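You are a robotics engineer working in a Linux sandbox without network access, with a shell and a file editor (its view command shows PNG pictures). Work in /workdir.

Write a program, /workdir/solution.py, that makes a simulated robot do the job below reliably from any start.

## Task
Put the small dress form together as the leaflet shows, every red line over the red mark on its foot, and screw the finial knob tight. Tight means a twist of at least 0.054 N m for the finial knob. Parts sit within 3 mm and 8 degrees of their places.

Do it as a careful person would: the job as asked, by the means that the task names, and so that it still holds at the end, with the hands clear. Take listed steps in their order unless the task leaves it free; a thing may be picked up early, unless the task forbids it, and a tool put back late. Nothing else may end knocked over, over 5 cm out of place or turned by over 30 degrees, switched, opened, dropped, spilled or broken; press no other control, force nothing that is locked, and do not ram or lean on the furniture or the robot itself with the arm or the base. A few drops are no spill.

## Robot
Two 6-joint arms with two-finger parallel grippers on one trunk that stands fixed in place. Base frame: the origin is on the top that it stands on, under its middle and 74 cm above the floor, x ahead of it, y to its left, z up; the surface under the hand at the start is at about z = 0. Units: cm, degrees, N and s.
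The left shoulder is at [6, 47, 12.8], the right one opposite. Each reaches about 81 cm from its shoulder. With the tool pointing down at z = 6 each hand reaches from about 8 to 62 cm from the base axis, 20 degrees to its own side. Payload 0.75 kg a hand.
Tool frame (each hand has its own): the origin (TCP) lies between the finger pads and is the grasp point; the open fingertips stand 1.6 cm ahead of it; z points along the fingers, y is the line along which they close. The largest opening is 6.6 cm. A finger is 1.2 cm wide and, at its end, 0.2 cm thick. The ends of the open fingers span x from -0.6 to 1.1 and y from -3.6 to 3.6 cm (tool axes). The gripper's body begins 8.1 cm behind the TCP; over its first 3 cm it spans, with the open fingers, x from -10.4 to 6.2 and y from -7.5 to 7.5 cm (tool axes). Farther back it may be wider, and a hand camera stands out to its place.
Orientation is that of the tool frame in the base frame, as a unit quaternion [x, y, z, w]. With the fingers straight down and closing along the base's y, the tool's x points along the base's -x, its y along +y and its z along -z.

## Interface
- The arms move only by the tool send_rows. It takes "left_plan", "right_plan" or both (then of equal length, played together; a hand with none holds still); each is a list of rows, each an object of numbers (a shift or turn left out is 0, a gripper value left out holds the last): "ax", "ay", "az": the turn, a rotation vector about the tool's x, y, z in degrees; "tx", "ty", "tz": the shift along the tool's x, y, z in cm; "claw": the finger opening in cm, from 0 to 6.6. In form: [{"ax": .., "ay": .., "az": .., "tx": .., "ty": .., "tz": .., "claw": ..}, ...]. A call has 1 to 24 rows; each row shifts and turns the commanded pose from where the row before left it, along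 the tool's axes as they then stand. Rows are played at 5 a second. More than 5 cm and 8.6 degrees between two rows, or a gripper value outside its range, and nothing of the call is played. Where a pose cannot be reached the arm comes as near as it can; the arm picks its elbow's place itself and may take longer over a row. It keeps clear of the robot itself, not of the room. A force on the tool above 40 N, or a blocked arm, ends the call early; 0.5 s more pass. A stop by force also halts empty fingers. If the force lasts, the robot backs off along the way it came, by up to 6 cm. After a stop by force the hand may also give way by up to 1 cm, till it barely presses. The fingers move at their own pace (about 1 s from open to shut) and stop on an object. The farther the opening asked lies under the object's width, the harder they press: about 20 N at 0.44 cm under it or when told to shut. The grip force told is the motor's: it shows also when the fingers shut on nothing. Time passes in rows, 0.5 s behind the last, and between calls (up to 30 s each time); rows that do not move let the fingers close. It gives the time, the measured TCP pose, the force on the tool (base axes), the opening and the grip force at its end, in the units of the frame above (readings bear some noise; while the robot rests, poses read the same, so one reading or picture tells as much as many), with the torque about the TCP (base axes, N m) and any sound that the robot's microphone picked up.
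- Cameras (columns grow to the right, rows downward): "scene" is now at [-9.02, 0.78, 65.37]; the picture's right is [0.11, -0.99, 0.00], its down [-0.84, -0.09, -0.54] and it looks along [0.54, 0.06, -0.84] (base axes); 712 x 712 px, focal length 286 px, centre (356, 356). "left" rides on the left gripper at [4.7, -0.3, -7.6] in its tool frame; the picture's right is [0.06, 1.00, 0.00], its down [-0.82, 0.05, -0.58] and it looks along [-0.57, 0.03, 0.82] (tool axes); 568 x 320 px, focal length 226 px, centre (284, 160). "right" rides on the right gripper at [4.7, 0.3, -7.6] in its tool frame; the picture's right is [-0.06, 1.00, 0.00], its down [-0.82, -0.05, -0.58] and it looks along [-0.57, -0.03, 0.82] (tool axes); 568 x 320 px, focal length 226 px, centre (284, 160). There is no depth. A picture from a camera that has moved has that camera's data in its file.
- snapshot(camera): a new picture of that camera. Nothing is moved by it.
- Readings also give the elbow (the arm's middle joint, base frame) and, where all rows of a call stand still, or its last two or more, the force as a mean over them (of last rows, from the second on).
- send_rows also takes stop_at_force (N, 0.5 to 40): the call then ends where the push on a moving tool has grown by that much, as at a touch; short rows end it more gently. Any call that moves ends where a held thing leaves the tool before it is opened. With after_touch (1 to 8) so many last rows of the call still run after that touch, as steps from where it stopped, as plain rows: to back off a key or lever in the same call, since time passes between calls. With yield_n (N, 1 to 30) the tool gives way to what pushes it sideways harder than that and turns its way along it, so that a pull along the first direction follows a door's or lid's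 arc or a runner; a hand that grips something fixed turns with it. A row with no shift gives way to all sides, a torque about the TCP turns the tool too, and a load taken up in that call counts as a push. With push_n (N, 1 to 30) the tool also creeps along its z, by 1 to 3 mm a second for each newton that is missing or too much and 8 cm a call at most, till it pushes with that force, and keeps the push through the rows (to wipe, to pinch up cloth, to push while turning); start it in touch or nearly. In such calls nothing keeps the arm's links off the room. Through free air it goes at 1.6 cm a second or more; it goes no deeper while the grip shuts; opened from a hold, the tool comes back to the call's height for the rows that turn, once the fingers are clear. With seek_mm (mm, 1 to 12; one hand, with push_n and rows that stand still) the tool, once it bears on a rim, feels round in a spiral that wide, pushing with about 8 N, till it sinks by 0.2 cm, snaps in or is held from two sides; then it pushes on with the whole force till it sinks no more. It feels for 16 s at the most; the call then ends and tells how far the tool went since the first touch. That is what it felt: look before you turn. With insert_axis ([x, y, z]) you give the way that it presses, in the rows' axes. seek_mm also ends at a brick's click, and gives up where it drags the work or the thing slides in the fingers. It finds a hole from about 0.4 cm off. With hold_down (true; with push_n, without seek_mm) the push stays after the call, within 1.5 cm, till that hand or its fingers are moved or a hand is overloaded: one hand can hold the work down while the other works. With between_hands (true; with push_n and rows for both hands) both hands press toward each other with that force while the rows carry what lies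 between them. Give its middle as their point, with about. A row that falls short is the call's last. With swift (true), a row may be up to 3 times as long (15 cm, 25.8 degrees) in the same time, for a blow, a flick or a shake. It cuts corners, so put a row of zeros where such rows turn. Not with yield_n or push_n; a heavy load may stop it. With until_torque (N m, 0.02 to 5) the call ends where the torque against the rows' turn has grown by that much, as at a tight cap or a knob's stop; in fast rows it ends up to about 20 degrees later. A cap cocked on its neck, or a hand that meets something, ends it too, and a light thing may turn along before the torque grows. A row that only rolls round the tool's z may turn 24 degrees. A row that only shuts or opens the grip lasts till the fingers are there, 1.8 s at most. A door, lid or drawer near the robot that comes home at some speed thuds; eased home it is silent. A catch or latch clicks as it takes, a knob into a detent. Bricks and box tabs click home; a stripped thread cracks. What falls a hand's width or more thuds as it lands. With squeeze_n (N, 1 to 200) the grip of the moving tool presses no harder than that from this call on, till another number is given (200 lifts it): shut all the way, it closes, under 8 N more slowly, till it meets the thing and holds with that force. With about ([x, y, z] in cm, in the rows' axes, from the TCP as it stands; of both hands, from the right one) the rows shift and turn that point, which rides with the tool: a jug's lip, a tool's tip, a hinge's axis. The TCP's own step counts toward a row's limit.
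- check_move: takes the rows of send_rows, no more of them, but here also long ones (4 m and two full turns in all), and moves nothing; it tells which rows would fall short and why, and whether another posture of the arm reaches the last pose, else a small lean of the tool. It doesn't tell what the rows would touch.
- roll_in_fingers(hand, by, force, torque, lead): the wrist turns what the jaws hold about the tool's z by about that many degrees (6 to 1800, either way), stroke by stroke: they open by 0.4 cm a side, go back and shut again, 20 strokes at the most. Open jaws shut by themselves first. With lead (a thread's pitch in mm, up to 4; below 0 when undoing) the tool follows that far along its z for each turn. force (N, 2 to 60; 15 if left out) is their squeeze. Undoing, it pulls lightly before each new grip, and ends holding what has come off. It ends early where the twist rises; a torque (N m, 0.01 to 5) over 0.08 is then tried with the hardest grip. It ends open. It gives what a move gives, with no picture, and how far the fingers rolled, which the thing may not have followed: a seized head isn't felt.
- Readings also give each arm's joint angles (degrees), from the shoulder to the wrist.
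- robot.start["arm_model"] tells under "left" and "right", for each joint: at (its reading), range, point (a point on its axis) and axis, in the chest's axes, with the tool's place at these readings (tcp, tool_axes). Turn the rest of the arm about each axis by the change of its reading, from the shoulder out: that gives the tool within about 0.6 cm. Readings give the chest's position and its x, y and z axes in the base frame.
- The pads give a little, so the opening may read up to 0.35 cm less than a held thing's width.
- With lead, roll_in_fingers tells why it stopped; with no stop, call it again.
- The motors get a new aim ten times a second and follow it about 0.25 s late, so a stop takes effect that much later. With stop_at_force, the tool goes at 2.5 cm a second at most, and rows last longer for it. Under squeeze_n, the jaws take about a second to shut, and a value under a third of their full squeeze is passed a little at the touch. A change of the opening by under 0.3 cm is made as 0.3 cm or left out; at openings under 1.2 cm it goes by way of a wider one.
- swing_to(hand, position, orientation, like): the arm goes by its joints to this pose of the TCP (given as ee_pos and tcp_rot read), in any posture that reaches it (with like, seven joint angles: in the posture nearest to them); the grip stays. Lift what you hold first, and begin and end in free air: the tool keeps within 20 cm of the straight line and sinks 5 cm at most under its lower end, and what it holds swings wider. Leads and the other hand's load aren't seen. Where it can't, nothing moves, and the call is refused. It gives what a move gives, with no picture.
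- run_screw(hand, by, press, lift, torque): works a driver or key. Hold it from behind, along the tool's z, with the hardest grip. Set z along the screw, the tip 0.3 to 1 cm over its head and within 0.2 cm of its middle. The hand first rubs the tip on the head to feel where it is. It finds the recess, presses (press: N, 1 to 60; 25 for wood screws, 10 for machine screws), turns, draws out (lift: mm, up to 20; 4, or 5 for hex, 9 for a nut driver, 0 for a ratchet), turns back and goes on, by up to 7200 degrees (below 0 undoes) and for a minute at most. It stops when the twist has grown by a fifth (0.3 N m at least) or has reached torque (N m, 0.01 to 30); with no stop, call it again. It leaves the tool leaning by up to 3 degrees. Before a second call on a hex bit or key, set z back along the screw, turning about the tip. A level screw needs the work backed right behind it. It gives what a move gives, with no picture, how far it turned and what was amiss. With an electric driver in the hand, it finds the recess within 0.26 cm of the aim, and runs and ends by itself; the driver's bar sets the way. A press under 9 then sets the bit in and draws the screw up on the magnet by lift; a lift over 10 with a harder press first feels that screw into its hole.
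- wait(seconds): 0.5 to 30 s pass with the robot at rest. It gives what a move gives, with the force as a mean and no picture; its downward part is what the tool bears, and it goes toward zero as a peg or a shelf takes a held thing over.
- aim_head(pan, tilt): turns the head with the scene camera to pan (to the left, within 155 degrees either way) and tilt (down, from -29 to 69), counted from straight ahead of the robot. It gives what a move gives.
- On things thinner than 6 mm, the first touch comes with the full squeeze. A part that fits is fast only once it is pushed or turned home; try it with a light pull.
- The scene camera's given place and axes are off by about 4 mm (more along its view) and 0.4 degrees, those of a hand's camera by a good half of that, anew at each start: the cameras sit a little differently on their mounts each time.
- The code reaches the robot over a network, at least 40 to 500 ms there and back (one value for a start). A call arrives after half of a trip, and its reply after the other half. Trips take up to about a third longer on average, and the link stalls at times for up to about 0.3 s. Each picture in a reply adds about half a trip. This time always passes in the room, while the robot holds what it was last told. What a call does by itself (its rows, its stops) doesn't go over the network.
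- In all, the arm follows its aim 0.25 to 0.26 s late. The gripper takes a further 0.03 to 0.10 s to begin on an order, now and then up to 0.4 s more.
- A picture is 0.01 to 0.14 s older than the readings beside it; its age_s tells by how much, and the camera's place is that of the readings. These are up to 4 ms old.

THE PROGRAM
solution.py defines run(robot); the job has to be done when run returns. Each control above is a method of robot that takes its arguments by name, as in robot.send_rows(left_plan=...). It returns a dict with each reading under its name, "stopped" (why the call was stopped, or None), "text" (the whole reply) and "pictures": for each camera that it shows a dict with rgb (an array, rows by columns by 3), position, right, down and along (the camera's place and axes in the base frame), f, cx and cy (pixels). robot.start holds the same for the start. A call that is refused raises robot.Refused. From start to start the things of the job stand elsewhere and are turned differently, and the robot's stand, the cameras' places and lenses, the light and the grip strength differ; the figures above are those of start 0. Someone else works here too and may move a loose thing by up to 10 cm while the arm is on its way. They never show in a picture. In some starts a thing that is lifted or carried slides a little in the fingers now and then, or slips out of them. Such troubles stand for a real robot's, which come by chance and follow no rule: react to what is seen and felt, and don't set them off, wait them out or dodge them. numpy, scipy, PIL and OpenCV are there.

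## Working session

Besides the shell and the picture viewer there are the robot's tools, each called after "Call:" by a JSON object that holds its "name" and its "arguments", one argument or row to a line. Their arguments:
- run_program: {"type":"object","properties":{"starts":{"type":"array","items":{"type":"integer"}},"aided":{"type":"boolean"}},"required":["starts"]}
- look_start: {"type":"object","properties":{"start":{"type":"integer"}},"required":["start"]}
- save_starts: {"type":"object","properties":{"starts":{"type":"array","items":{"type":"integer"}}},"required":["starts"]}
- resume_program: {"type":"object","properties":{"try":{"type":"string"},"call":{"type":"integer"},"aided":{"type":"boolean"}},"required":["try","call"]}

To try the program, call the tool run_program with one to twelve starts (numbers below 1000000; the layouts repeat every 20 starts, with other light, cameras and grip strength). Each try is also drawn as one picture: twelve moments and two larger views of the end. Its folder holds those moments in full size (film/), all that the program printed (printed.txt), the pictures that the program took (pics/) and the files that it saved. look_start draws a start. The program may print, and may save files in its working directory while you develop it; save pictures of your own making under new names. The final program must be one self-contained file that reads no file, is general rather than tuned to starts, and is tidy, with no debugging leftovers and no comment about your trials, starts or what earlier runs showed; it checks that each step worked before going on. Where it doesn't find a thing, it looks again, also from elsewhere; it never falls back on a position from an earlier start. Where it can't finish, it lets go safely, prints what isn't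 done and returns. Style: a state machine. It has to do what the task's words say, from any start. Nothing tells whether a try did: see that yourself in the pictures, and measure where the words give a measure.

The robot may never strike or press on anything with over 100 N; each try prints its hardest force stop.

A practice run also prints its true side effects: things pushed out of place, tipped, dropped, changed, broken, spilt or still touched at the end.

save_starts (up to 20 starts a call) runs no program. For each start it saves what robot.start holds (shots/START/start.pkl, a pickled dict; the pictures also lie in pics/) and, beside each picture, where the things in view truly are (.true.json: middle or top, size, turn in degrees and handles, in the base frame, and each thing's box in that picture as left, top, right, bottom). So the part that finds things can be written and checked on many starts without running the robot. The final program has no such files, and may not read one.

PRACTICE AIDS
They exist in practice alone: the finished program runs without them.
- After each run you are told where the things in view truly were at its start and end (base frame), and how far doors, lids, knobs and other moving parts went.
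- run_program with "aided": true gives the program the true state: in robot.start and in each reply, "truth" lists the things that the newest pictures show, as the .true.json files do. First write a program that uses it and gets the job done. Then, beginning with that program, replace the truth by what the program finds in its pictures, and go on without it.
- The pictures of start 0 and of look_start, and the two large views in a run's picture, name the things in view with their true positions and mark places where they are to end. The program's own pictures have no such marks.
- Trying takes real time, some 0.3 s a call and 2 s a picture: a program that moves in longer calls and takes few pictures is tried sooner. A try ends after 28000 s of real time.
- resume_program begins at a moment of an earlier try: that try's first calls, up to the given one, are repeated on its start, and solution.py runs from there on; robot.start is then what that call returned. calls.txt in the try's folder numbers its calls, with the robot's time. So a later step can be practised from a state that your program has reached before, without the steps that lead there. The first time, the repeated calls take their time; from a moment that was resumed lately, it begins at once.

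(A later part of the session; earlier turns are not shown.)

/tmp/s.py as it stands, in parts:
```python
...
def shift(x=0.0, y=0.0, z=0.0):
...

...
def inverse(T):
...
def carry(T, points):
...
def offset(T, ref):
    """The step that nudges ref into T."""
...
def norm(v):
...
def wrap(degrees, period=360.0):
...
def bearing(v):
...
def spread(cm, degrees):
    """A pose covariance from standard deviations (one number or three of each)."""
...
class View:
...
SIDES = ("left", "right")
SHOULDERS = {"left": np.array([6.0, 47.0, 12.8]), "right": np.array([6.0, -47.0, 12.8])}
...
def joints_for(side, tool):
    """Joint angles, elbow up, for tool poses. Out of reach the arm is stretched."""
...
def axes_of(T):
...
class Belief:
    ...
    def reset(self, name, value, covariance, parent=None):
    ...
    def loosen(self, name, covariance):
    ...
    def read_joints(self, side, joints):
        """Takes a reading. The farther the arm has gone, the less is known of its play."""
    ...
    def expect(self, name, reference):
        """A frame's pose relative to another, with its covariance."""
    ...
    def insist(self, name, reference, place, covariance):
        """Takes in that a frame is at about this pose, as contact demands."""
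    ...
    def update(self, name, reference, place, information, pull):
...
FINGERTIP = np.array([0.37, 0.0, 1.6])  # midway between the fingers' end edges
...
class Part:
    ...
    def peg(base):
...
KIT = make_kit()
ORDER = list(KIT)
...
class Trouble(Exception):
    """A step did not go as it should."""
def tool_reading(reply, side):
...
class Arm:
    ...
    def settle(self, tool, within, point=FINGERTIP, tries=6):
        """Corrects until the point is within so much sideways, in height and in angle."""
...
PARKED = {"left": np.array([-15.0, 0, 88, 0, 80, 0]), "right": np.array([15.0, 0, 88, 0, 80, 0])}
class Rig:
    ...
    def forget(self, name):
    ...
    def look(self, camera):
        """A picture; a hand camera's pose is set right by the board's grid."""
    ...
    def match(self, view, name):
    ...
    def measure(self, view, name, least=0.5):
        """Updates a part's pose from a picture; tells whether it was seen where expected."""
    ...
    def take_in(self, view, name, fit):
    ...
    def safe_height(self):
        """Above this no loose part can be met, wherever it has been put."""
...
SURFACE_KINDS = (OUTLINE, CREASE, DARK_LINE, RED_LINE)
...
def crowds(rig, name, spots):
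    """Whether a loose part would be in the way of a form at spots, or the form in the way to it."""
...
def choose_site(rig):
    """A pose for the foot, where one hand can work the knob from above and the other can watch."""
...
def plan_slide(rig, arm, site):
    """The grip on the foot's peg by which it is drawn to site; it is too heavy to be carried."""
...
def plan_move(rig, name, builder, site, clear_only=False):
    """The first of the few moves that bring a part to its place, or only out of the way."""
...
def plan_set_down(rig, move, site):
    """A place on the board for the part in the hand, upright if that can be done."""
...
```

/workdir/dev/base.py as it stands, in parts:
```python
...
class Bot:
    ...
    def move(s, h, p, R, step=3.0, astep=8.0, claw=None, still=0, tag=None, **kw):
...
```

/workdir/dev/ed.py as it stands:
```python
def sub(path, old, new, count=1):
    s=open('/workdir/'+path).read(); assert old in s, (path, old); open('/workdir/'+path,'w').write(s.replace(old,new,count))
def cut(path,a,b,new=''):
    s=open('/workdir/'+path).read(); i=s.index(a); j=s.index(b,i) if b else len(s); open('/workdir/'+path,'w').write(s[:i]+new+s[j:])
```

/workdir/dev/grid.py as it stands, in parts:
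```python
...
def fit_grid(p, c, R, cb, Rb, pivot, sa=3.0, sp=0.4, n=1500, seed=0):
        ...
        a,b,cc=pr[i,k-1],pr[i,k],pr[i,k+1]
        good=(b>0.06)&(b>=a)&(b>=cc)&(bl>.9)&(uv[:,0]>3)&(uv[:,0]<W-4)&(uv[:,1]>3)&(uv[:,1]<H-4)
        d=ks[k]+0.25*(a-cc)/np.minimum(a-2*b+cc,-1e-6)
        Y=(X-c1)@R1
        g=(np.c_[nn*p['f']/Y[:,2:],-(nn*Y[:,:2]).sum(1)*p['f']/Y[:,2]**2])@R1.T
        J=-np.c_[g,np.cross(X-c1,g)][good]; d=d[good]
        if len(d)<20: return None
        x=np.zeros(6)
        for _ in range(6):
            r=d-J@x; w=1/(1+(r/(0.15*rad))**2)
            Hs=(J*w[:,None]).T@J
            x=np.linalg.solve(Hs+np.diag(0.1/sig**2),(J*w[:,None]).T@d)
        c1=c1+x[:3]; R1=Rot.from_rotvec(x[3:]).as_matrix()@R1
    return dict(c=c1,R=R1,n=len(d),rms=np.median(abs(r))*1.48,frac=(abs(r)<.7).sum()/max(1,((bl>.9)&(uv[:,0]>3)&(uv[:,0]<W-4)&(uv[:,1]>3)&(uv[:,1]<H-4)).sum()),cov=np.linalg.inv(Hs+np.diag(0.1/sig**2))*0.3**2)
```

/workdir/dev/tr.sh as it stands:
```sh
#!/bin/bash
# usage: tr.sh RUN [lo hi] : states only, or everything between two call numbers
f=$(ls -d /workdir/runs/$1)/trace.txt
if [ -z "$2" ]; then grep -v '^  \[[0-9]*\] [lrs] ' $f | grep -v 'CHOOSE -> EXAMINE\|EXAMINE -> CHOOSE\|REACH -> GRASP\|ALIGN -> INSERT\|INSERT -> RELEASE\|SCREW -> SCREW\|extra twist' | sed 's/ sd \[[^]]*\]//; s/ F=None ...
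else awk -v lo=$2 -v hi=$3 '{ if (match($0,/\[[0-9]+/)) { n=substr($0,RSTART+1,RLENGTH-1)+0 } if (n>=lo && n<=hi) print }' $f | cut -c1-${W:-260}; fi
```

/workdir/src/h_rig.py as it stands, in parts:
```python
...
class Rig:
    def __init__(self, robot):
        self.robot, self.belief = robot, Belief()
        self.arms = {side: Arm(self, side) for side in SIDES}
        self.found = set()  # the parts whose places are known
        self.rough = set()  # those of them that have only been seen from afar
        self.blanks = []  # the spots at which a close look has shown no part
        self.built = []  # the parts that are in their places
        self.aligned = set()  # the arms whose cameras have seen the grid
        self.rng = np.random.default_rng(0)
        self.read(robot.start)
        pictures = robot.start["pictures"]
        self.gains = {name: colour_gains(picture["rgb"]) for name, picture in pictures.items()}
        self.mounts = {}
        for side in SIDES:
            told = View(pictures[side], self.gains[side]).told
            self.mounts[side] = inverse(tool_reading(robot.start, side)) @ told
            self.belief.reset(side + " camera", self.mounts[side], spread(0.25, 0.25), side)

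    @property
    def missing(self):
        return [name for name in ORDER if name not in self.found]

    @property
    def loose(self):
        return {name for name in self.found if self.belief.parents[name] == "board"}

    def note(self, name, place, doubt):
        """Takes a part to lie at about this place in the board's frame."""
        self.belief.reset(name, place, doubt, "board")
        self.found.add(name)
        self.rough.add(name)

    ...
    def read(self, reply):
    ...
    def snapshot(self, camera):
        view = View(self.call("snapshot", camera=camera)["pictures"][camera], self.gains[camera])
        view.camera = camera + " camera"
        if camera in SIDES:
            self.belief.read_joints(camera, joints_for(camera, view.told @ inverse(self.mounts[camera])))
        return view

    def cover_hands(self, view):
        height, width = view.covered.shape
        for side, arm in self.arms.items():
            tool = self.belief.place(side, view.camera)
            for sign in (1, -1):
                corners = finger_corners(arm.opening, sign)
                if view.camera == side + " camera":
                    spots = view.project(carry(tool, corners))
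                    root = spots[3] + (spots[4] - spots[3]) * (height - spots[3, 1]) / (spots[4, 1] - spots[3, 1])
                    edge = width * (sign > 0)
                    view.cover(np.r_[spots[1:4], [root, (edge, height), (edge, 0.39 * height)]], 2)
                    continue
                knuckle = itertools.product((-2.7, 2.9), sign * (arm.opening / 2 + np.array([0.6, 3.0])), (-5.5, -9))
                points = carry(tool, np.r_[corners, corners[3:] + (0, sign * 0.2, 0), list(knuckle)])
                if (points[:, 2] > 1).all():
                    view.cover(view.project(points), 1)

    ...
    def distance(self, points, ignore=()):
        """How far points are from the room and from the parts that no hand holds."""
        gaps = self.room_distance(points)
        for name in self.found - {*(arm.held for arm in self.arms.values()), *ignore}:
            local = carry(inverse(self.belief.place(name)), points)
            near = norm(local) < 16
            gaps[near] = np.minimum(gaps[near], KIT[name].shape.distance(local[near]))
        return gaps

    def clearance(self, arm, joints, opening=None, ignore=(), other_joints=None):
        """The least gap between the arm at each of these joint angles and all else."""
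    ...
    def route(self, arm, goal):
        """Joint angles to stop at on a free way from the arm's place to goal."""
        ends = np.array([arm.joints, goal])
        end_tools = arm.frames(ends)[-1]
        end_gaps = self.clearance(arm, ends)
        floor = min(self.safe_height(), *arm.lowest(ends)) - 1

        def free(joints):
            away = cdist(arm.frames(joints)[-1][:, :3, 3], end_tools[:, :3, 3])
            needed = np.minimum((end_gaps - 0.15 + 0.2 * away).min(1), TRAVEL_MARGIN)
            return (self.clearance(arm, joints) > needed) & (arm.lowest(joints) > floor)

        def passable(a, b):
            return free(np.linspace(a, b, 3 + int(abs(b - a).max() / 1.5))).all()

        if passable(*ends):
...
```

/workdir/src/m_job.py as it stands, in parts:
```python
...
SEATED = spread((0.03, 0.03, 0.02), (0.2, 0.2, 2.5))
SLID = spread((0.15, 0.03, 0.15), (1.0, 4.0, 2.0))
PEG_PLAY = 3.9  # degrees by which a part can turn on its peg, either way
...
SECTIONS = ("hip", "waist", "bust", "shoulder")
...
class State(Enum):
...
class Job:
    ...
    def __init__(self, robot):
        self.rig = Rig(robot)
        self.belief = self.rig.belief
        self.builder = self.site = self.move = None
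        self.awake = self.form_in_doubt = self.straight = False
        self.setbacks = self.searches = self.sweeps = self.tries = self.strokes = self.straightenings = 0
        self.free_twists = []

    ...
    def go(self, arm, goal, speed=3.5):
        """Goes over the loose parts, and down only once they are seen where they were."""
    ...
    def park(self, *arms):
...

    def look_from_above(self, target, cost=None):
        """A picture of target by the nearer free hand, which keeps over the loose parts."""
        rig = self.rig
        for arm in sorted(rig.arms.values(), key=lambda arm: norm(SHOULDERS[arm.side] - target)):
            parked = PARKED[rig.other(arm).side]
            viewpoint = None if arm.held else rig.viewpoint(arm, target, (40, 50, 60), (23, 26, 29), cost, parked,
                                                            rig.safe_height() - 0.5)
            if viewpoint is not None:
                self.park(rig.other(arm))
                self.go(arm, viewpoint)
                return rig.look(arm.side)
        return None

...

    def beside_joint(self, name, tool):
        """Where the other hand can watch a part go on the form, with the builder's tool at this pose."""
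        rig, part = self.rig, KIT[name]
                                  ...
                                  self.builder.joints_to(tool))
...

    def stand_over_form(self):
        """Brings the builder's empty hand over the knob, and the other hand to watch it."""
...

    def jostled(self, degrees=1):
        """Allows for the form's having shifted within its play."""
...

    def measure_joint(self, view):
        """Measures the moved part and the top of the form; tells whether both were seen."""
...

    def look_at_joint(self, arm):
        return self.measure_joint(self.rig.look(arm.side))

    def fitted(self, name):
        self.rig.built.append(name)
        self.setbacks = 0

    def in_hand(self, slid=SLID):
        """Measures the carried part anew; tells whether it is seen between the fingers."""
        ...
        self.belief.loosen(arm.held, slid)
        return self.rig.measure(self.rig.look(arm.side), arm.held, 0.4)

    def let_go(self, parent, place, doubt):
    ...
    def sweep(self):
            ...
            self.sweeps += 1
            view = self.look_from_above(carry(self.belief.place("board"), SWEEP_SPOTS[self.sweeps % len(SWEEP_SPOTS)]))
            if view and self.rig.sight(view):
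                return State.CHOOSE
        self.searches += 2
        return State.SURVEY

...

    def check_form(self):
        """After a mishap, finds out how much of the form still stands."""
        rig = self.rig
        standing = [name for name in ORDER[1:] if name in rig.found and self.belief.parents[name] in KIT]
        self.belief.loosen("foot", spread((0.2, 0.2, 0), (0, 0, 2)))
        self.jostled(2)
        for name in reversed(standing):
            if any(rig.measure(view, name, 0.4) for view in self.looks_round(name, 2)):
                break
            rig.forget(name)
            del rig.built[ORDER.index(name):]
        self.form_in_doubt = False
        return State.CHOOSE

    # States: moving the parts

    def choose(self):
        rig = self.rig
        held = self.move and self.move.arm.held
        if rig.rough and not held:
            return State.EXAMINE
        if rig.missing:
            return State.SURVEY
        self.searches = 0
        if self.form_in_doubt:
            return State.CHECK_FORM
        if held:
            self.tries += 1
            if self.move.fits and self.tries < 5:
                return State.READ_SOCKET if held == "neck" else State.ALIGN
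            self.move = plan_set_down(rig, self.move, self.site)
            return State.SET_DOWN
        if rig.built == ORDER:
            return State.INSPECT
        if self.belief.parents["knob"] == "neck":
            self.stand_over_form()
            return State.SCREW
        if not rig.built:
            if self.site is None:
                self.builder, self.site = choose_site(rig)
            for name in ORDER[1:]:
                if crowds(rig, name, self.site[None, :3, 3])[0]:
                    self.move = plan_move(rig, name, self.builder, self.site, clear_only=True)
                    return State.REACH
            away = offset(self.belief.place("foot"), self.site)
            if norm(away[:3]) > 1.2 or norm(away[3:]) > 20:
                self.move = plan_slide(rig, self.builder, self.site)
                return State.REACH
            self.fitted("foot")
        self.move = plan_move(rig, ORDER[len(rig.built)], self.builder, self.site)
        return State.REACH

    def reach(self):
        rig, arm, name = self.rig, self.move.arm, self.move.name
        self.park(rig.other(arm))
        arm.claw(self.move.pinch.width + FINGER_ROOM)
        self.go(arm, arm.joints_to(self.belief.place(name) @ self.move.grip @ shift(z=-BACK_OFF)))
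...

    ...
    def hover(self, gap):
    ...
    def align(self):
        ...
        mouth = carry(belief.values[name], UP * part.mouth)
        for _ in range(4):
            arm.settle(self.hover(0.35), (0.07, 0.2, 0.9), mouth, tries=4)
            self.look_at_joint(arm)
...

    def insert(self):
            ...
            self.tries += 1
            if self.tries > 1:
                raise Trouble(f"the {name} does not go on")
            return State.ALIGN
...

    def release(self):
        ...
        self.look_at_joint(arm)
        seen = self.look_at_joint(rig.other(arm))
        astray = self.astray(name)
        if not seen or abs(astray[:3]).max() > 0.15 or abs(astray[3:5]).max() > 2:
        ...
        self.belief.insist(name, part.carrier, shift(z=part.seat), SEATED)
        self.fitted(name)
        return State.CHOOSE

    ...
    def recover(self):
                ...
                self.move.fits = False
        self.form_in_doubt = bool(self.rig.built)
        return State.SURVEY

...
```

```bash
cd /workdir; for s in 60 61 63; do echo == $s; W=150 dev/tr.sh 020_start$s | head -70; done
```

```text
== 60
[10 12s] WAKE -> SURVEY  cpu 1.1
[11 12s] SURVEY -> CHOOSE  cpu 2.7
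[31 69s] KNOWN foot d0.1 t0/0 y-1 | colu d0.2 t0/0 y-1 | hem  d0.3 t0/0 y0 | hip d0.1 t0/0 y0 | wais d0.2 t1/0 y-1 | bust d0.2 t0/0 y1 | shou d0.3 t0/
[31 69s] CHOOSE -> REACH foot left fits=False from [38.95  4.01] tilt 0 to [26.51 13.98] tilt 0 hand tilt 0/0
[45 95s] GRASP -> SLIDE foot w=1.19 inhand [-0.06 -0.   -0.02]
[53 115s] SLIDE -> CHOOSE 
[53 115s] CHOOSE -> REACH column left fits=True from [23.04  3.97] tilt 0 to [26.56 14.23] tilt 0 hand tilt 0/0
[63 130s] GRASP -> ALIGN column w=1.09 inhand [-0.1   0.02 -0.3 ]
[86 158s] RELEASE -> CHOOSE column astray [ 0.02 -0.01  0.01 -0.11  0.22  0.3 ] true [26.7, 14.2, 6.4] yaw -107.0 tilt 0
[86 158s] CHOOSE -> REACH hem cage left fits=True from [26.87 -8.54] tilt 0 to [26.51 14.19] tilt 0 hand tilt 15/15
[100 186s] GRASP -> ALIGN hem cage w=5.08 inhand [ 0.04 -0.04  0.09]
[117 212s] RELEASE -> CHOOSE hem cage astray [ 0.    0.   -0.    0.22 -0.09 -1.22] true [26.7, 14.2, 7.0] yaw -19.0 tilt 0
[117 212s] CHOOSE -> REACH hip left fits=True from [ 38.76 -11.37] tilt 0 to [26.52 14.2 ] tilt 0 hand tilt 30/30
[129 233s] GRASP -> ALIGN hip w=1.12 inhand [-0.13  0.01 -0.02]
[149 263s] RELEASE -> CHOOSE hip astray [ 0.    0.01 -0.02  0.01 -0.06 -0.11] true [26.7, 14.3, 11.7] yaw -17.0 tilt 0
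[149 263s] CHOOSE -> REACH waist left fits=True from [51.63 32.43] tilt 1 to [26.53 14.24] tilt 0 hand tilt 1/0
[160 285s] GRASP -> ALIGN waist w=1.09 inhand [-0.08 -0.01 -0.01]
[177 308s] RELEASE -> CHOOSE waist astray [-0.03 -0.01 -0.    0.07  0.26 -0.31] true [26.7, 14.3, 15.4] yaw -18.0 tilt 0
[177 308s] CHOOSE -> REACH bust left fits=True from [46.18 18.18] tilt 0 to [26.5  14.22] tilt 0 hand tilt 0/0
[187 326s] GRASP -> ALIGN bust w=1.09 inhand [-0.02 -0.01 -0.13]
[207 359s] RELEASE -> CHOOSE bust astray [-0.01  0.01  0.    0.06 -0.16 -0.5 ] true [26.5, 13.9, 19.2] yaw -17.0 tilt 0
[207 359s] CHOOSE -> REACH shoulder right fits=False from [ 24.17 -22.71] tilt 0 to [24.43 -3.62] tilt 0 hand tilt 0/0
[220 382s] GRASP -> SET_DOWN shoulder w=1.09 inhand [-0.05 -0.01  0.01]
[230 398s] SET_DOWN -> CHOOSE 
[230 398s] CHOOSE -> REACH shoulder left fits=True from [24.44 -3.57] tilt 0 to [26.5  14.26] tilt 0 hand tilt 0/0
[244 424s] GRASP -> ALIGN shoulder w=1.09 inhand [0.07 0.01 0.05]
[262 456s] RELEASE -> CHOOSE shoulder astray [-0.02  0.    0.   -0.02  0.07  0.13] true [26.6, 14.1, 23.0] yaw -17.0 tilt 0
[262 456s] CHOOSE -> REACH neck left fits=True from [41.4  36.84] tilt 0 to [26.46 14.31] tilt 0 hand tilt 0/0
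[279 485s] GRASP -> READ_SOCKET neck w=2.51 inhand [ 0.02  0.01 -0.02]
[286 506s] READ_SOCKET -> ALIGN 
ALIGN: the neck and the form are not seen as expected
[293 520s] RECOVER -> SURVEY 
[296 530s] SURVEY -> CHOOSE 
[296 530s] CHOOSE -> CHECK_FORM 
[298 536s] CHECK_FORM -> CHOOSE 
[298 536s] CHOOSE -> SURVEY 
[300 541s] SURVEY -> CHOOSE 
[300 541s] CHOOSE -> READ_SOCKET 
[306 560s] READ_SOCKET -> ALIGN 
ALIGN: the shoulder is not where it was
[312 570s] RECOVER -> SURVEY 
[314 573s] SURVEY -> CHOOSE 
[314 573s] CHOOSE -> CHECK_FORM 
[316 579s] CHECK_FORM -> CHOOSE 
[316 579s] CHOOSE -> READ_SOCKET 
[322 596s] READ_SOCKET -> ALIGN 
ALIGN: the shoulder is not where it was
[328 605s] RECOVER -> SURVEY 
[330 609s] SURVEY -> CHOOSE 
[330 609s] CHOOSE -> CHECK_FORM 
[332 614s] CHECK_FORM -> CHOOSE 
[332 614s] CHOOSE -> READ_SOCKET 
[338 631s] READ_SOCKET -> ALIGN 
ALIGN: the shoulder is not where it was
[344 641s] RECOVER -> SURVEY 
[346 644s] SURVEY -> CHOOSE 
[346 644s] CHOOSE -> CHECK_FORM 
[348 650s] CHECK_FORM -> CHOOSE 
[348 650s] CHOOSE -> READ_SOCKET 
[354 667s] READ_SOCKET -> ALIGN 
ALIGN: the shoulder is not where it was
[360 676s] RECOVER -> SURVEY 
[362 680s] SURVEY -> CHOOSE 
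[362 680s] CHOOSE -> CHECK_FORM 
[364 686s] CHECK_FORM -> CHOOSE 
[364 686s] CHOOSE -> SET_DOWN 
SET_DOWN: no free way for the left arm
[366 690s] RECOVER -> SURVEY 
[368 695s] SURVEY -> CHOOSE 
[368 695s] CHOOSE -> CHECK_FORM 
== 61
[10 12s] WAKE -> SURVEY  cpu 1.1
[11 12s] SURVEY -> CHOOSE  cpu 3.1
[36 81s] KNOWN foot d0.2 t0/0 y-0 | colu d0.2 t0/0 y2 | hem  d0.3 t0/0 y-0 | hip d0.3 t0/0 y-0 | wais d6.2 t0/0 y-7 | bust d0.2 t0/0 y-0 | shou d0.1 t
[36 81s] CHOOSE -> REACH foot right fits=False from [40.61 -1.91] tilt 0 to [ 31.09 -16.31] tilt 0 hand tilt 15/15
REACH: the waist is not where it was
[42 93s] RECOVER -> SURVEY 
[45 99s] SURVEY -> CHOOSE 
[47 104s] CHOOSE -> REACH foot right fits=False from [40.61 -1.9 ] tilt 0 to [ 31.09 -16.31] tilt 0 hand tilt 15/15
[58 123s] GRASP -> SLIDE foot w=1.18 inhand [ 0.07  0.   -0.07]
[66 144s] SLIDE -> CHOOSE 
[66 144s] CHOOSE -> REACH column right fits=True from [ 23.24 -11.99] tilt 0 to [ 31.21 -16.21] tilt 0 hand tilt 0/0
[77 161s] GRASP -> ALIGN column w=1.1 inhand [-0.03 -0.   -0.15]
[102 194s] RELEASE -> CHOOSE column astray [ 0.01 -0.01  0.02 -0.16 -0.02 -0.25] true [31.1, -16.1, 6.4] yaw -67.0 tilt 0
[102 194s] CHOOSE -> REACH hem cage right fits=True from [26.18  0.36] tilt 0 to [ 31.19 -16.21] tilt 0 hand tilt 0/0
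GRASP: the hem cage has not come up with the hand
[115 215s] RECOVER -> SURVEY 
[118 222s] SURVEY -> CHOOSE 
[118 222s] CHOOSE -> CHECK_FORM 
[120 227s] CHECK_FORM -> CHOOSE 
[120 227s] CHOOSE -> ALIGN 
  [121] send_rows -> stopped in row 14 (left hand): the force on the tool passed its limit at 40 N (the readings are from after the stop) (hand on the
ALIGN: the right arm was stopped in row 14 (left hand): the force on the tool passed its limit at 40 N (the readings are from after the stop) (hand on
[126 236s] RECOVER -> SURVEY 
[129 245s] SURVEY -> CHOOSE 
[129 245s] CHOOSE -> CHECK_FORM 
[131 250s] CHECK_FORM -> CHOOSE 
[131 250s] CHOOSE -> ALIGN 
[147 270s] RELEASE -> CHOOSE hem cage astray [ 0.02  0.01 -0.    0.11  0.07 -0.21] true [31.0, -16.2, 7.0] yaw 22.0 tilt 0
[147 270s] CHOOSE -> REACH hip right fits=True from [ 48.85 -24.47] tilt 0 to [ 31.17 -16.22] tilt 0 hand tilt 0/0
[158 287s] GRASP -> ALIGN hip w=1.1 inhand [-0.01 -0.   -0.06]
[190 326s] INSERT -> ALIGN hip astray [ 0.02  0.01  1.81 -0.32  0.    0.84] F=[0.9, -0.9, -3.1] true [31.2, -16.4, 13.6] yaw -158.0 tilt 0
[218 348s] RELEASE -> CHOOSE hip astray [ 0.    0.   -0.02 -0.03  0.11  0.62] true [31.1, -16.3, 11.7] yaw -158.0 tilt 0
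[218 348s] CHOOSE -> REACH waist left fits=False from [44.41 30.84] tilt 0 to [26.35  1.32] tilt 0 hand tilt 0/0
[232 371s] GRASP -> SET_DOWN waist w=1.1 inhand [ 0.06 -0.02 -0.1 ]
[242 388s] SET_DOWN -> CHOOSE 
[242 388s] CHOOSE -> REACH waist right fits=True from [26.3   1.48] tilt 0 to [ 31.2  -16.25] tilt 0 hand tilt 0/0
[258 413s] GRASP -> ALIGN waist w=1.1 inhand [ 0.09 -0.06 -0.18]
[289 449s] RELEASE -> CHOOSE waist astray [ 0.02 -0.   -0.   -0.02 -0.19  1.39] true [31.1, -16.2, 15.4] yaw -157.0 tilt 0
[289 449s] CHOOSE -> REACH bust left fits=False from [47.22  9.9 ] tilt 0 to [26.02  1.35] tilt 0 hand tilt 0/0
[305 475s] GRASP -> SET_DOWN bust w=1.1 inhand [-0.09 -0.02  0.11]
  [307] send_rows -> stopped in row 14 (left hand): the held thing left the tool; the commanded pose is now the measured one | left joints allow a tur
SET_DOWN: the left arm was stopped in row 14 (left hand): the held thing left the tool; the commanded pose is now the measured one
[309 484s] RECOVER -> SURVEY 
[313 492s] SURVEY -> CHOOSE 
[315 498s] CHOOSE -> CHECK_FORM 
[318 508s] CHECK_FORM -> CHOOSE 
[318 508s] CHOOSE -> REACH bust right fits=True from [35.94  3.8 ] tilt 0 to [ 31.18 -16.26] tilt 0 hand tilt 15/15
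[333 532s] GRASP -> ALIGN bust w=1.1 inhand [ 0.27 -0.05 -0.16]
[347 554s] INSERT -> ALIGN bust astray [ 0.07  0.02  1.54  0.28 -0.38 -0.03] F=[-4.0, -5.7, -4.0] true [30.8, -15.9, 20.8] yaw -157.0 tilt 1
[362 568s] RELEASE -> CHOOSE bust astray [ 0.01 -0.   -0.01  0.05  0.   -0.33] true [30.9, -15.8, 19.2] yaw -157.0 tilt 0
[362 568s] CHOOSE -> REACH shoulder right fits=True from [ 22.16 -26.36] tilt 2 to [ 31.15 -16.27] tilt 0 hand tilt 2/0
[374 591s] GRASP -> ALIGN shoulder w=1.1 inhand [ 0.21 -0.05  0.08]
[396 624s] RELEASE -> CHOOSE shoulder astray [-0.01 -0.02  0.    0.04  0.1   0.03] true [31.0, -15.9, 23.0] yaw -157.0 tilt 0
[396 624s] CHOOSE -> REACH neck left fits=False from [37.09 21.9 ] tilt 0 to [23.74  1.63] tilt 0 hand tilt 0/0 cpu 1.0
[409 646s] GRASP -> SET_DOWN neck w=2.5 inhand [-0.02 -0.02 -0.1 ]
[420 664s] SET_DOWN -> CHOOSE 
[420 664s] CHOOSE -> REACH neck right fits=True from [23.7   1.69] tilt 0 to [ 31.16 -16.25] tilt 0 hand tilt 0/0
[437 691s] GRASP -> READ_SOCKET neck w=2.48 inhand [ 0.06 -0.06 -0.06]
[442 707s] READ_SOCKET -> ALIGN 
[461 735s] RELEASE -> CHOOSE neck astray [-0.02 -0.   -0.   -0.04 -0.12 -0.03] true [31.1, -16.1, 25.7] yaw 112.0 tilt 0
[461 735s] CHOOSE -> REACH knob right fits=True from [ 40.74 -37.91] tilt 0 to [ 31.16 -16.25] tilt 0 hand tilt 0/0
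[474 759s] GRASP -> ALIGN knob w=2.58 inhand [ 0.04 -0.04 -0.17]
ALIGN: the knob and the form are not seen as expected
[481 774s] RECOVER -> SURVEY 
[485 786s] SURVEY -> CHOOSE 
[485 786s] CHOOSE -> CHECK_FORM 
[487 791s] CHECK_FORM -> CHOOSE 
[487 791s] CHOOSE -> SURVEY 
[489 796s] SURVEY -> CHOOSE  cpu 1.0
[489 796s] CHOOSE -> SURVEY 
== 63
[10 14s] WAKE -> SURVEY  cpu 1.0
[11 14s] SURVEY -> CHOOSE  cpu 2.9
[31 79s] KNOWN foot d0.3 t0/0 y-2 | colu d0.1 t0/0 y2 | hem  d0.8 t14/14 y1 | hip d0.3 t0/0 y-1 | wais d0.3 t0/0 y-0 | bust d0.6 t0/0 y0 | shou d0.1 t
[31 79s] CHOOSE -> REACH waist left fits=False from [33.61 17.63] tilt 0 to [45.11 19.87] tilt 0 hand tilt 0/0
[44 104s] GRASP -> SET_DOWN waist w=1.08 inhand [0.07 0.02 0.12]
  [46] send_rows -> stopped in row 13 (left hand): the held thing left the tool; the commanded pose is now the measured one | left joints allow a turn
SET_DOWN: the left arm was stopped in row 13 (left hand): the held thing left the tool; the commanded pose is now the measured one
[48 115s] RECOVER -> SURVEY 
[52 122s] SURVEY -> CHOOSE 
[54 128s] CHOOSE -> REACH waist left fits=False from [37.08 18.02] tilt 0 to [45.11 19.86] tilt 0 hand tilt 0/0
REACH: the waist is not where it was
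[62 144s] RECOVER -> SURVEY 
[66 151s] SURVEY -> CHOOSE 
[68 157s] CHOOSE -> REACH foot left fits=False from [36.5   1.83] tilt 0 to [28.63 21.68] tilt 0 hand tilt 0/0
[78 176s] GRASP -> SLIDE foot w=1.18 inhand [-0.01  0.01  0.04]
[86 198s] SLIDE -> CHOOSE 
[86 198s] CHOOSE -> REACH column left fits=True from [22.23 -6.43] tilt 0 to [28.49 21.87] tilt 0 hand tilt 0/0
[98 223s] GRASP -> ALIGN column w=1.08 inhand [ 0.03 -0.01  0.05]
[122 267s] RELEASE -> CHOOSE column astray [-0.01  0.01  0.01  0.01  0.07  0.68] true [28.3, 22.2, 6.4] yaw -19.0 tilt 0
[122 267s] CHOOSE -> REACH hem cage left fits=True from [21.51  9.75] tilt 14 to [28.48 21.9 ] tilt 0 hand tilt 14/0
[138 300s] GRASP -> ALIGN hem cage w=5.05 inhand [ 0.11 -0.   -0.05]
[155 330s] RELEASE -> CHOOSE hem cage astray [ 0.    0.01  0.    0.14 -0.18 -0.27] true [28.2, 22.2, 7.0] yaw -18.0 tilt 0
[155 330s] CHOOSE -> REACH hip left fits=True from [ 38.21 -11.7 ] tilt 0 to [28.45 21.92] tilt 0 hand tilt 30/30
[167 357s] GRASP -> ALIGN hip w=1.1 inhand [-0.01 -0.01  0.07]
[188 402s] RELEASE -> CHOOSE hip astray [-0.    0.01 -0.02 -0.05 -0.05 -0.31] true [28.3, 22.4, 11.7] yaw -18.0 tilt 0
[188 402s] CHOOSE -> REACH waist left fits=True from [43.47 15.42] tilt 0 to [28.44 21.97] tilt 0 hand tilt 0/0
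[199 427s] GRASP -> ALIGN waist w=1.08 inhand [ 0.09 -0.01  0.04]
[217 459s] RELEASE -> CHOOSE waist astray [-0.01  0.01 -0.    0.05  0.28 -0.68] true [28.3, 22.4, 15.4] yaw -19.0 tilt 0
[217 459s] CHOOSE -> REACH bust left fits=True from [49.63  1.85] tilt 0 to [28.45 22.  ] tilt 0 hand tilt 15/15
[231 490s] GRASP -> ALIGN bust w=1.09 inhand [-0.08  0.01 -0.11]
[244 519s] INSERT -> ALIGN bust astray [-0.03 -0.01  1.74  0.51  0.18  0.19] F=[-2.7, 3.0, -3.1] true [28.2, 22.0, 20.9] yaw -18.0 tilt 1
[259 538s] RELEASE -> CHOOSE bust astray [-0.02  0.   -0.    0.09  0.02  0.51] true [28.1, 22.0, 19.2] yaw -18.0 tilt 0
[259 538s] CHOOSE -> REACH shoulder right fits=False from [ 29.02 -25.96] tilt 0 to [26.02 -0.86] tilt 0 hand tilt 0/0
[271 563s] GRASP -> SET_DOWN shoulder w=1.08 inhand [ 0.07  0.06 -0.04]
[282 586s] SET_DOWN -> CHOOSE 
[282 586s] CHOOSE -> REACH shoulder left fits=True from [26.02 -0.99] tilt 0 to [28.44 22.06] tilt 0 hand tilt 0/0
[298 620s] GRASP -> ALIGN shoulder w=1.08 inhand [-0.01 -0.02 -0.03]
[316 653s] RELEASE -> CHOOSE shoulder astray [-0.02  0.    0.   -0.03  0.09 -0.2 ] true [28.2, 22.2, 23.0] yaw -19.0 tilt 0
[316 653s] CHOOSE -> REACH neck left fits=True from [52.34 30.78] tilt 0 to [28.4  22.09] tilt 0 hand tilt 0/0
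[329 680s] GRASP -> READ_SOCKET neck w=2.51 inhand [-0.01 -0.01 -0.24]
[335 701s] READ_SOCKET -> ALIGN 
ALIGN: the neck and the form are not seen as expected
[342 719s] RECOVER -> SURVEY 
[346 733s] SURVEY -> CHOOSE 
[346 733s] CHOOSE -> CHECK_FORM 
[348 739s] CHECK_FORM -> CHOOSE 
[348 739s] CHOOSE -> SURVEY 
[350 745s] SURVEY -> CHOOSE 
[350 745s] CHOOSE -> SURVEY 
[351 745s] SURVEY -> SWEEP 
[364 782s] SWEEP -> SURVEY 
[366 788s] SURVEY -> SWEEP 
[379 824s] SWEEP -> SURVEY 
[381 830s] SURVEY -> SWEEP 
[394 865s] SWEEP -> SURVEY 
SURVEY: not found: shoulder
[394 865s] SURVEY -> LEAVE 
[404 887s] SET_DOWN -> CHOOSE 
[409 904s] LEAVE -> DONE  cpu 1.2
Not done: these parts are not fitted or not tight: waist, bust, shoulder, neck, knob
```

```bash
cd /workdir; cp -r src /tmp/src_bak1; python - <<'E'
exec(open('dev/ed.py').read())
# 1: no joints from the picture's pose
sub('src/h_rig.py','''        self.mounts = {}
        for side in SIDES:
            told = View(pictures[side], self.gains[side]).told
            self.mounts[side] = inverse(tool_reading(robot.start, side)) @ told
            self.belief.reset(side + " camera", self.mounts[side], spread(0.25, 0.25), side)
''','''        for side in SIDES:
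            mount = inverse(tool_reading(robot.start, side)) @ View(pictures[side], self.gains[side]).told
            self.belief.reset(side + " camera", mount, spread(0.25, 0.25), side)
''')
sub('src/h_rig.py','''        if camera in SIDES:
            self.belief.read_joints(camera, joints_for(camera, view.told @ inverse(self.mounts[camera])))
        return view
''','''        return view
''')
# 2: the far finger hides nothing that is between the fingers
sub('src/h_rig.py','''                if (points[:, 2] > 1).all():
                    view.cover''','''                behind = norm(points[2:4].mean(0)) > norm(carry(tool, FINGERTIP)) + 0.5
                if (points[:, 2] > 1).all() and not behind:
                    view.cover''')
# ghosts of the form stay obstacles; held parts are not forgotten by pictures
sub('src/h_rig.py','''    def note(self, name, place, doubt):''','''    @property
    def stacked(self):
        """The parts that were last seen on the form, from the bottom up."""
        return [name for name in ORDER if self.belief.parents.get(name) in KIT]

    def note(self, name, place, doubt):''')
sub('src/h_rig.py','''        for name in self.found - {*(arm.held for arm in self.arms.values()), *ignore}:''','''        for name in {*self.loose, *self.stacked} - set(ignore):''')
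sub('src/h_rig.py','''        end_gaps = self.clearance(arm, ends)
''','''        end_gaps = self.clearance(arm, ends)
        if end_gaps[1] < -0.5:
            raise Trouble(f"something stands where the {arm.side} arm is to go")
''')
E
grep -n "in_hand\|SLID" src/*.py; W=230 dev/tr.sh 020_start61 102 121; W=230 dev/tr.sh 020_start61 150 166
```

```text
src/m_job.py:7:SLID = spread((0.15, 0.03, 0.15), (1.0, 4.0, 2.0))
src/m_job.py:22:    WAKE, SURVEY, SWEEP, EXAMINE, CHECK_FORM, CHOOSE, REACH, GRASP, SLIDE, SET_DOWN, READ_SOCKET, ALIGN, \
src/m_job.py:169:    def in_hand(self, slid=SLID):
src/m_job.py:352:            return State.SLIDE
src/m_job.py:356:        if not self.in_hand(SLID / 4):
src/m_job.py:369:        if not self.in_hand() and not self.in_hand(9 * SLID) and not self.tries:
src/m_job.py:415:        self.in_hand()
src/m_job.py:455:        belief.loosen(name, SLID)
src/m_job.py:484:        self.belief.loosen(name, SLID)
src/m_job.py:656:            if arm.held and not self.in_hand(9 * SLID):
  [102] l column n=113 share=0.82 moved=[-0.02 -0.    0.04  0.17  0.14 -0.29]
  [102] l foot n=126 share=0.53 moved=[-0.    0.   -0.01 -0.07 -0.1   0.18]
[102 194s] RELEASE -> CHOOSE column astray [ 0.01 -0.01  0.02 -0.16 -0.02 -0.25] sd [0.02 0.02 0.01 0.15 0.15 0.79] F=None true [31.1, -16.1, 6.4] yaw -67.0 tilt 0 cpu 0.2
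[102 194s] CHOOSE -> REACH hem cage right fits=True from [26.18  0.36] tilt 0 to [ 31.19 -16.21] tilt 0 hand tilt 0/0 cpu 0.0
  [107] r hem cage n=128 share=0.63 moved=[-0.08  0.06  0.06 -0.08 -0.18  0.05]
[107 206s] REACH -> GRASP  cpu 0.1
  [109] r hem cage n=130 share=0.66 moved=[-0.03 -0.    0.04 -0.04 -0.04 -0.28]
  [113] r hem cage n=117 share=0.34 moved=[-0.08  0.   -0.18 -2.34  0.31  3.  ]
GRASP: the hem cage has not come up with the hand
  [115] r hem cage n=120 share=0.64 moved=[ 0.11  0.02 -0.84  0.47  0.43 -1.27]
[115 215s] RECOVER -> SURVEY  cpu 0.1
[118 222s] SURVEY -> CHOOSE  cpu 0.4
[118 222s] CHOOSE -> CHECK_FORM  cpu 0.0
  [120] l column n=132 share=0.85 moved=[ 0.01 -0.01  0.   -0.15 -0.06 -0.4 ]
[120 227s] CHECK_FORM -> CHOOSE  cpu 0.1
[120 227s] CHOOSE -> ALIGN  cpu 0.0
  [121] send_rows -> stopped in row 14 (left hand): the force on the tool passed its limit at 40 N (the readings are from after the stop) (hand on the other arm); the commanded pose is now the measured one | right joints allow a t
ALIGN: the right arm was stopped in row 14 (left hand): the force on the tool passed its limit at 40 N (the readings are from after the stop) (hand on the other arm); the commanded pose is now the measured one
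  [151] r hip n=148 share=0.75 moved=[-0.02  0.06  0.    0.26  0.06  0.48]
[151 279s] REACH -> GRASP  cpu 0.1
  [154] r hip n=140 share=0.71 moved=[-0.   -0.   -0.    0.17  0.12 -0.13]
  [158] r hip n=98 share=0.79 moved=[ 0.01 -0.01  0.    0.54  0.48  0.83]
[158 287s] GRASP -> ALIGN hip w=1.1 inhand [-0.01 -0.   -0.06] cpu 0.1
  [163] r hip n=104 share=0.79 moved=[ 0.    0.02 -0.46 -0.03  0.11  0.15]
  [163] r hem cage not in view
  [163] r column not in view
  [164] l hip n=170 share=0.75 moved=[-0.05 -0.02 -0.16  0.36  0.24 -0.06]
  [164] l hem cage n=194 share=0.73 moved=[ 0.01 -0.03  0.    0.01  0.03  0.07]
  [164] l column n=80 share=0.77 moved=[ 0.01  0.01 -0.01 -0.01 -0.    0.08]
```

```bash
cd /workdir; python -c "import mujoco" 2>&1 | tail -1; python - <<'E'
exec(open('dev/ed.py').read())
J='src/m_job.py'
sub(J,'''        self.awake = self.form_in_doubt = self.straight = False''','''        self.awake = self.straight = False''')
cut(J,'    def look_from_above(','    def beside_joint(','''    def look_toward(self, target, cost=None):
        """A picture of target by the nearer free hand, which keeps over the loose parts."""
        rig = self.rig
        slopes = (40, 50, 60) if target[2] < 9 else (30, 20, 40, 10)
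        for arm in sorted(rig.arms.values(), key=lambda arm: norm(SHOULDERS[arm.side] - target)):
            parked = PARKED[rig.other(arm).side]
            viewpoint = None if arm.held else rig.viewpoint(arm, target, slopes, (23, 26, 29, 20), cost, parked,
                                                            rig.safe_height() - 0.5)
            if viewpoint is not None:
                self.park(rig.other(arm))
                self.go(arm, viewpoint)
                return rig.look(arm.side)
        return None

    def looks_round(self, name, count):
        """Pictures of a part from different sides; a section is seen on its broad side first."""
        place, used = self.belief.place(name), []

        def cost(azimuth):
            aside = abs(wrap(azimuth - bearing(place[:3, 1]), 180)) * (name in SECTIONS)
            return aside / 25 + sum(3 * (abs(wrap(azimuth - other)) < 55) for other in used)

        for _ in range(count):
            view = self.look_toward(carry(place, KIT[name].middle), cost)
            if view is None:
                return
            used.append(bearing(self.belief.place(view.camera)[:3, 2]))
            yield view

''')
sub(J,'self.look_from_above(carry(self.belief.place("board")','self.look_toward(carry(self.belief.place("board")')
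cut(J,'    def measure_joint(','    def look_at_joint(','''    def follow(self, view):
        """Measures the moved part, which may have slid down in the fingers; tells whether it was seen."""
        rig, belief, arm, name = self.rig, self.belief, self.move.arm, self.move.name
        fit = rig.match(view, name)
        share = fit.share(*SURFACE_KINDS) if fit else 1
        if arm.held and share < 0.65:
            expected, covariance = belief.expect(name, view.camera)
            down = -belief.place(view.camera)[2, :3]
            axes = axes_of(belief.place(arm.side, view.camera))
            for slide in (0.3, 0.7, 1.1):
                other = view.fit(KIT[name].shape, shift(*slide * down) @ expected, covariance + axes @ SLID @ axes.T)
                if other and other.share(*SURFACE_KINDS) > max(share, 0.35) + 0.1:
                    fit, share = other, other.share(*SURFACE_KINDS) - 0.1
                    belief.loosen(name, 9 * SLID)
        if fit is None or fit.share() < 0.4:
            return False
        rig.take_in(view, name, fit)
        return True

    def measure_joint(self, view):
        """Measures the moved part and the top of the form; tells whether both were seen."""
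        seen = [self.rig.measure(view, name, 0.4) for name in self.rig.built[:-3:-1]]
        return self.follow(view) and any(seen)

''')
sub(J,'''        return self.rig.measure(self.rig.look(arm.side), arm.held, 0.4)
''','''        return self.follow(self.rig.look(arm.side))
''')
cut(J,'    def check_form(','    # States: moving the parts','''    def check_form(self):
        """After a mishap, finds out how much of the form stands. A lost part may have fallen on its peg."""
        rig, belief = self.rig, self.belief
        self.park(*rig.arms.values())
        if "foot" not in rig.found or not rig.built:
            return State.SURVEY
        belief.loosen("foot", spread((0.2, 0.2, 0), (0, 0, 2)))
        self.jostled(2)
        for name in set(ORDER[len(rig.built):][:1]) & set(rig.missing) - set(rig.stacked):
            part = KIT[name]
            belief.reset(name, shift(z=part.seat + part.sink / 2), spread((0.1, 0.1, part.sink / 2), 3), part.carrier)
        for name in reversed(rig.stacked):
            seen = [rig.measure(view, name, 0.4 if name in rig.found else 0.55) for view in self.looks_round(name, 2)]
            if any(seen):
                rig.found.update(rig.stacked[:rig.stacked.index(name) + 1])
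                break
            if seen:
                rig.forget(name)
                del rig.built[ORDER.index(name):]
        return State.SURVEY

''')
sub(J,'''        self.searches += 2
        return State.SURVEY''','''        self.searches += 2
        return State.CHECK_FORM''')
cut(J,'    def choose(self):','    def reach(self):','''    def choose(self):
        rig = self.rig
        held = self.move and self.move.arm.held
        due = ORDER[len(rig.built):][:1]
        if rig.rough and not held:
            return State.EXAMINE
        if rig.missing:
            return State.SURVEY
        self.searches = 0
        if held:
            self.tries += 1
            self.park(rig.other(self.move.arm))
            if self.move.fits and held in due and self.tries < 6:
                return State.READ_SOCKET if held == "neck" else State.ALIGN
            self.move = plan_set_down(rig, self.move, self.site)
            return State.SET_DOWN
        if not due:
            return State.INSPECT
        if due == ["knob"] and "knob" in rig.stacked:
            self.stand_over_form()
            return State.SCREW
        if due[0] in rig.stacked and self.seated(due[0]):
            self.fitted(due[0])
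            return State.CHOOSE
        if not rig.stacked:
            return self.choose_for_foot()
        self.move = plan_move(rig, due[0], self.builder, self.site)
        return State.REACH

    def choose_for_foot(self):
        """Clears the site and the way to it, and draws the foot there, before the column goes on."""
        rig = self.rig
        rig.built.clear()
        if self.site is None:
            self.builder, self.site = choose_site(rig)
        crowding = [name for name in ORDER[1:] if crowds(rig, name, self.site[None, :3, 3])[0]]
        away = offset(self.belief.place("foot"), self.site)
        if crowding:
            self.move = plan_move(rig, crowding[0], self.builder, self.site, clear_only=True)
        elif norm(away[:3]) > 1.2 or norm(away[3:]) > 20:
            self.move = plan_slide(rig, self.builder, self.site)
        else:
            rig.built.append("foot")
            self.move = plan_move(rig, "column", self.builder, self.site)
        return State.REACH

''')
sub(J,'''    def jostled(self, degrees=1):''','''    def seated(self, name):
        astray = self.astray(name)
        return abs(astray[:3]).max() < 0.15 and abs(astray[3:5]).max() < 2 and abs(astray[5]) < 3 * PEG_PLAY

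    def jostled(self, degrees=1):''')
sub(J,'''    def fitted(self, name):
        self.rig.built.append(name)''','''    def fitted(self, name):
        if name != "knob":
            self.belief.insist(name, KIT[name].carrier, shift(z=KIT[name].seat), SEATED)
        self.rig.built.append(name)''')
cut(J,'''        seen = self.look_at_joint(rig.other(arm))
        astray''','''        self.fitted(name)''','''        if not self.look_at_joint(rig.other(arm)) or not self.seated(name):
            raise Trouble(f"the {name} is not seated")
''')
sub(J,'''        belief.loosen(name, SLID)
        self.look_at_joint(arm)
        view = rig.look(eye.side)''','''        self.in_hand()
        view = rig.look(eye.side)''')
sub(J,'''        for _ in range(4):
            arm.settle(self.hover(0.35)''','''        for _ in range(6):
            arm.settle(self.hover(0.35)''')
sub(J,'''            if self.tries > 1:
                raise Trouble(f"the {name} does not go on")''','''            if self.tries > 2:
                raise Trouble(f"the {name} does not go on")''')
sub(J,'''        self.form_in_doubt = bool(self.rig.built)
        return State.SURVEY''','''        return State.CHECK_FORM''')
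E
sed -n '/def recover/,/def leave/p' src/m_job.py
```

```text
    def recover(self):
        self.setbacks += 1
        if self.setbacks > MOST_SETBACKS:
            return State.LEAVE if self.setbacks <= MOST_SETBACKS + 3 else State.DONE
        if not self.awake:
            return State.WAKE
        self.rig.call("wait", seconds=1)
        for arm in self.rig.arms.values():
            self.withdraw(arm)
            if arm.held and not self.in_hand(9 * SLID):
                self.move.fits = False
        return State.CHECK_FORM

    def leave(self):
```

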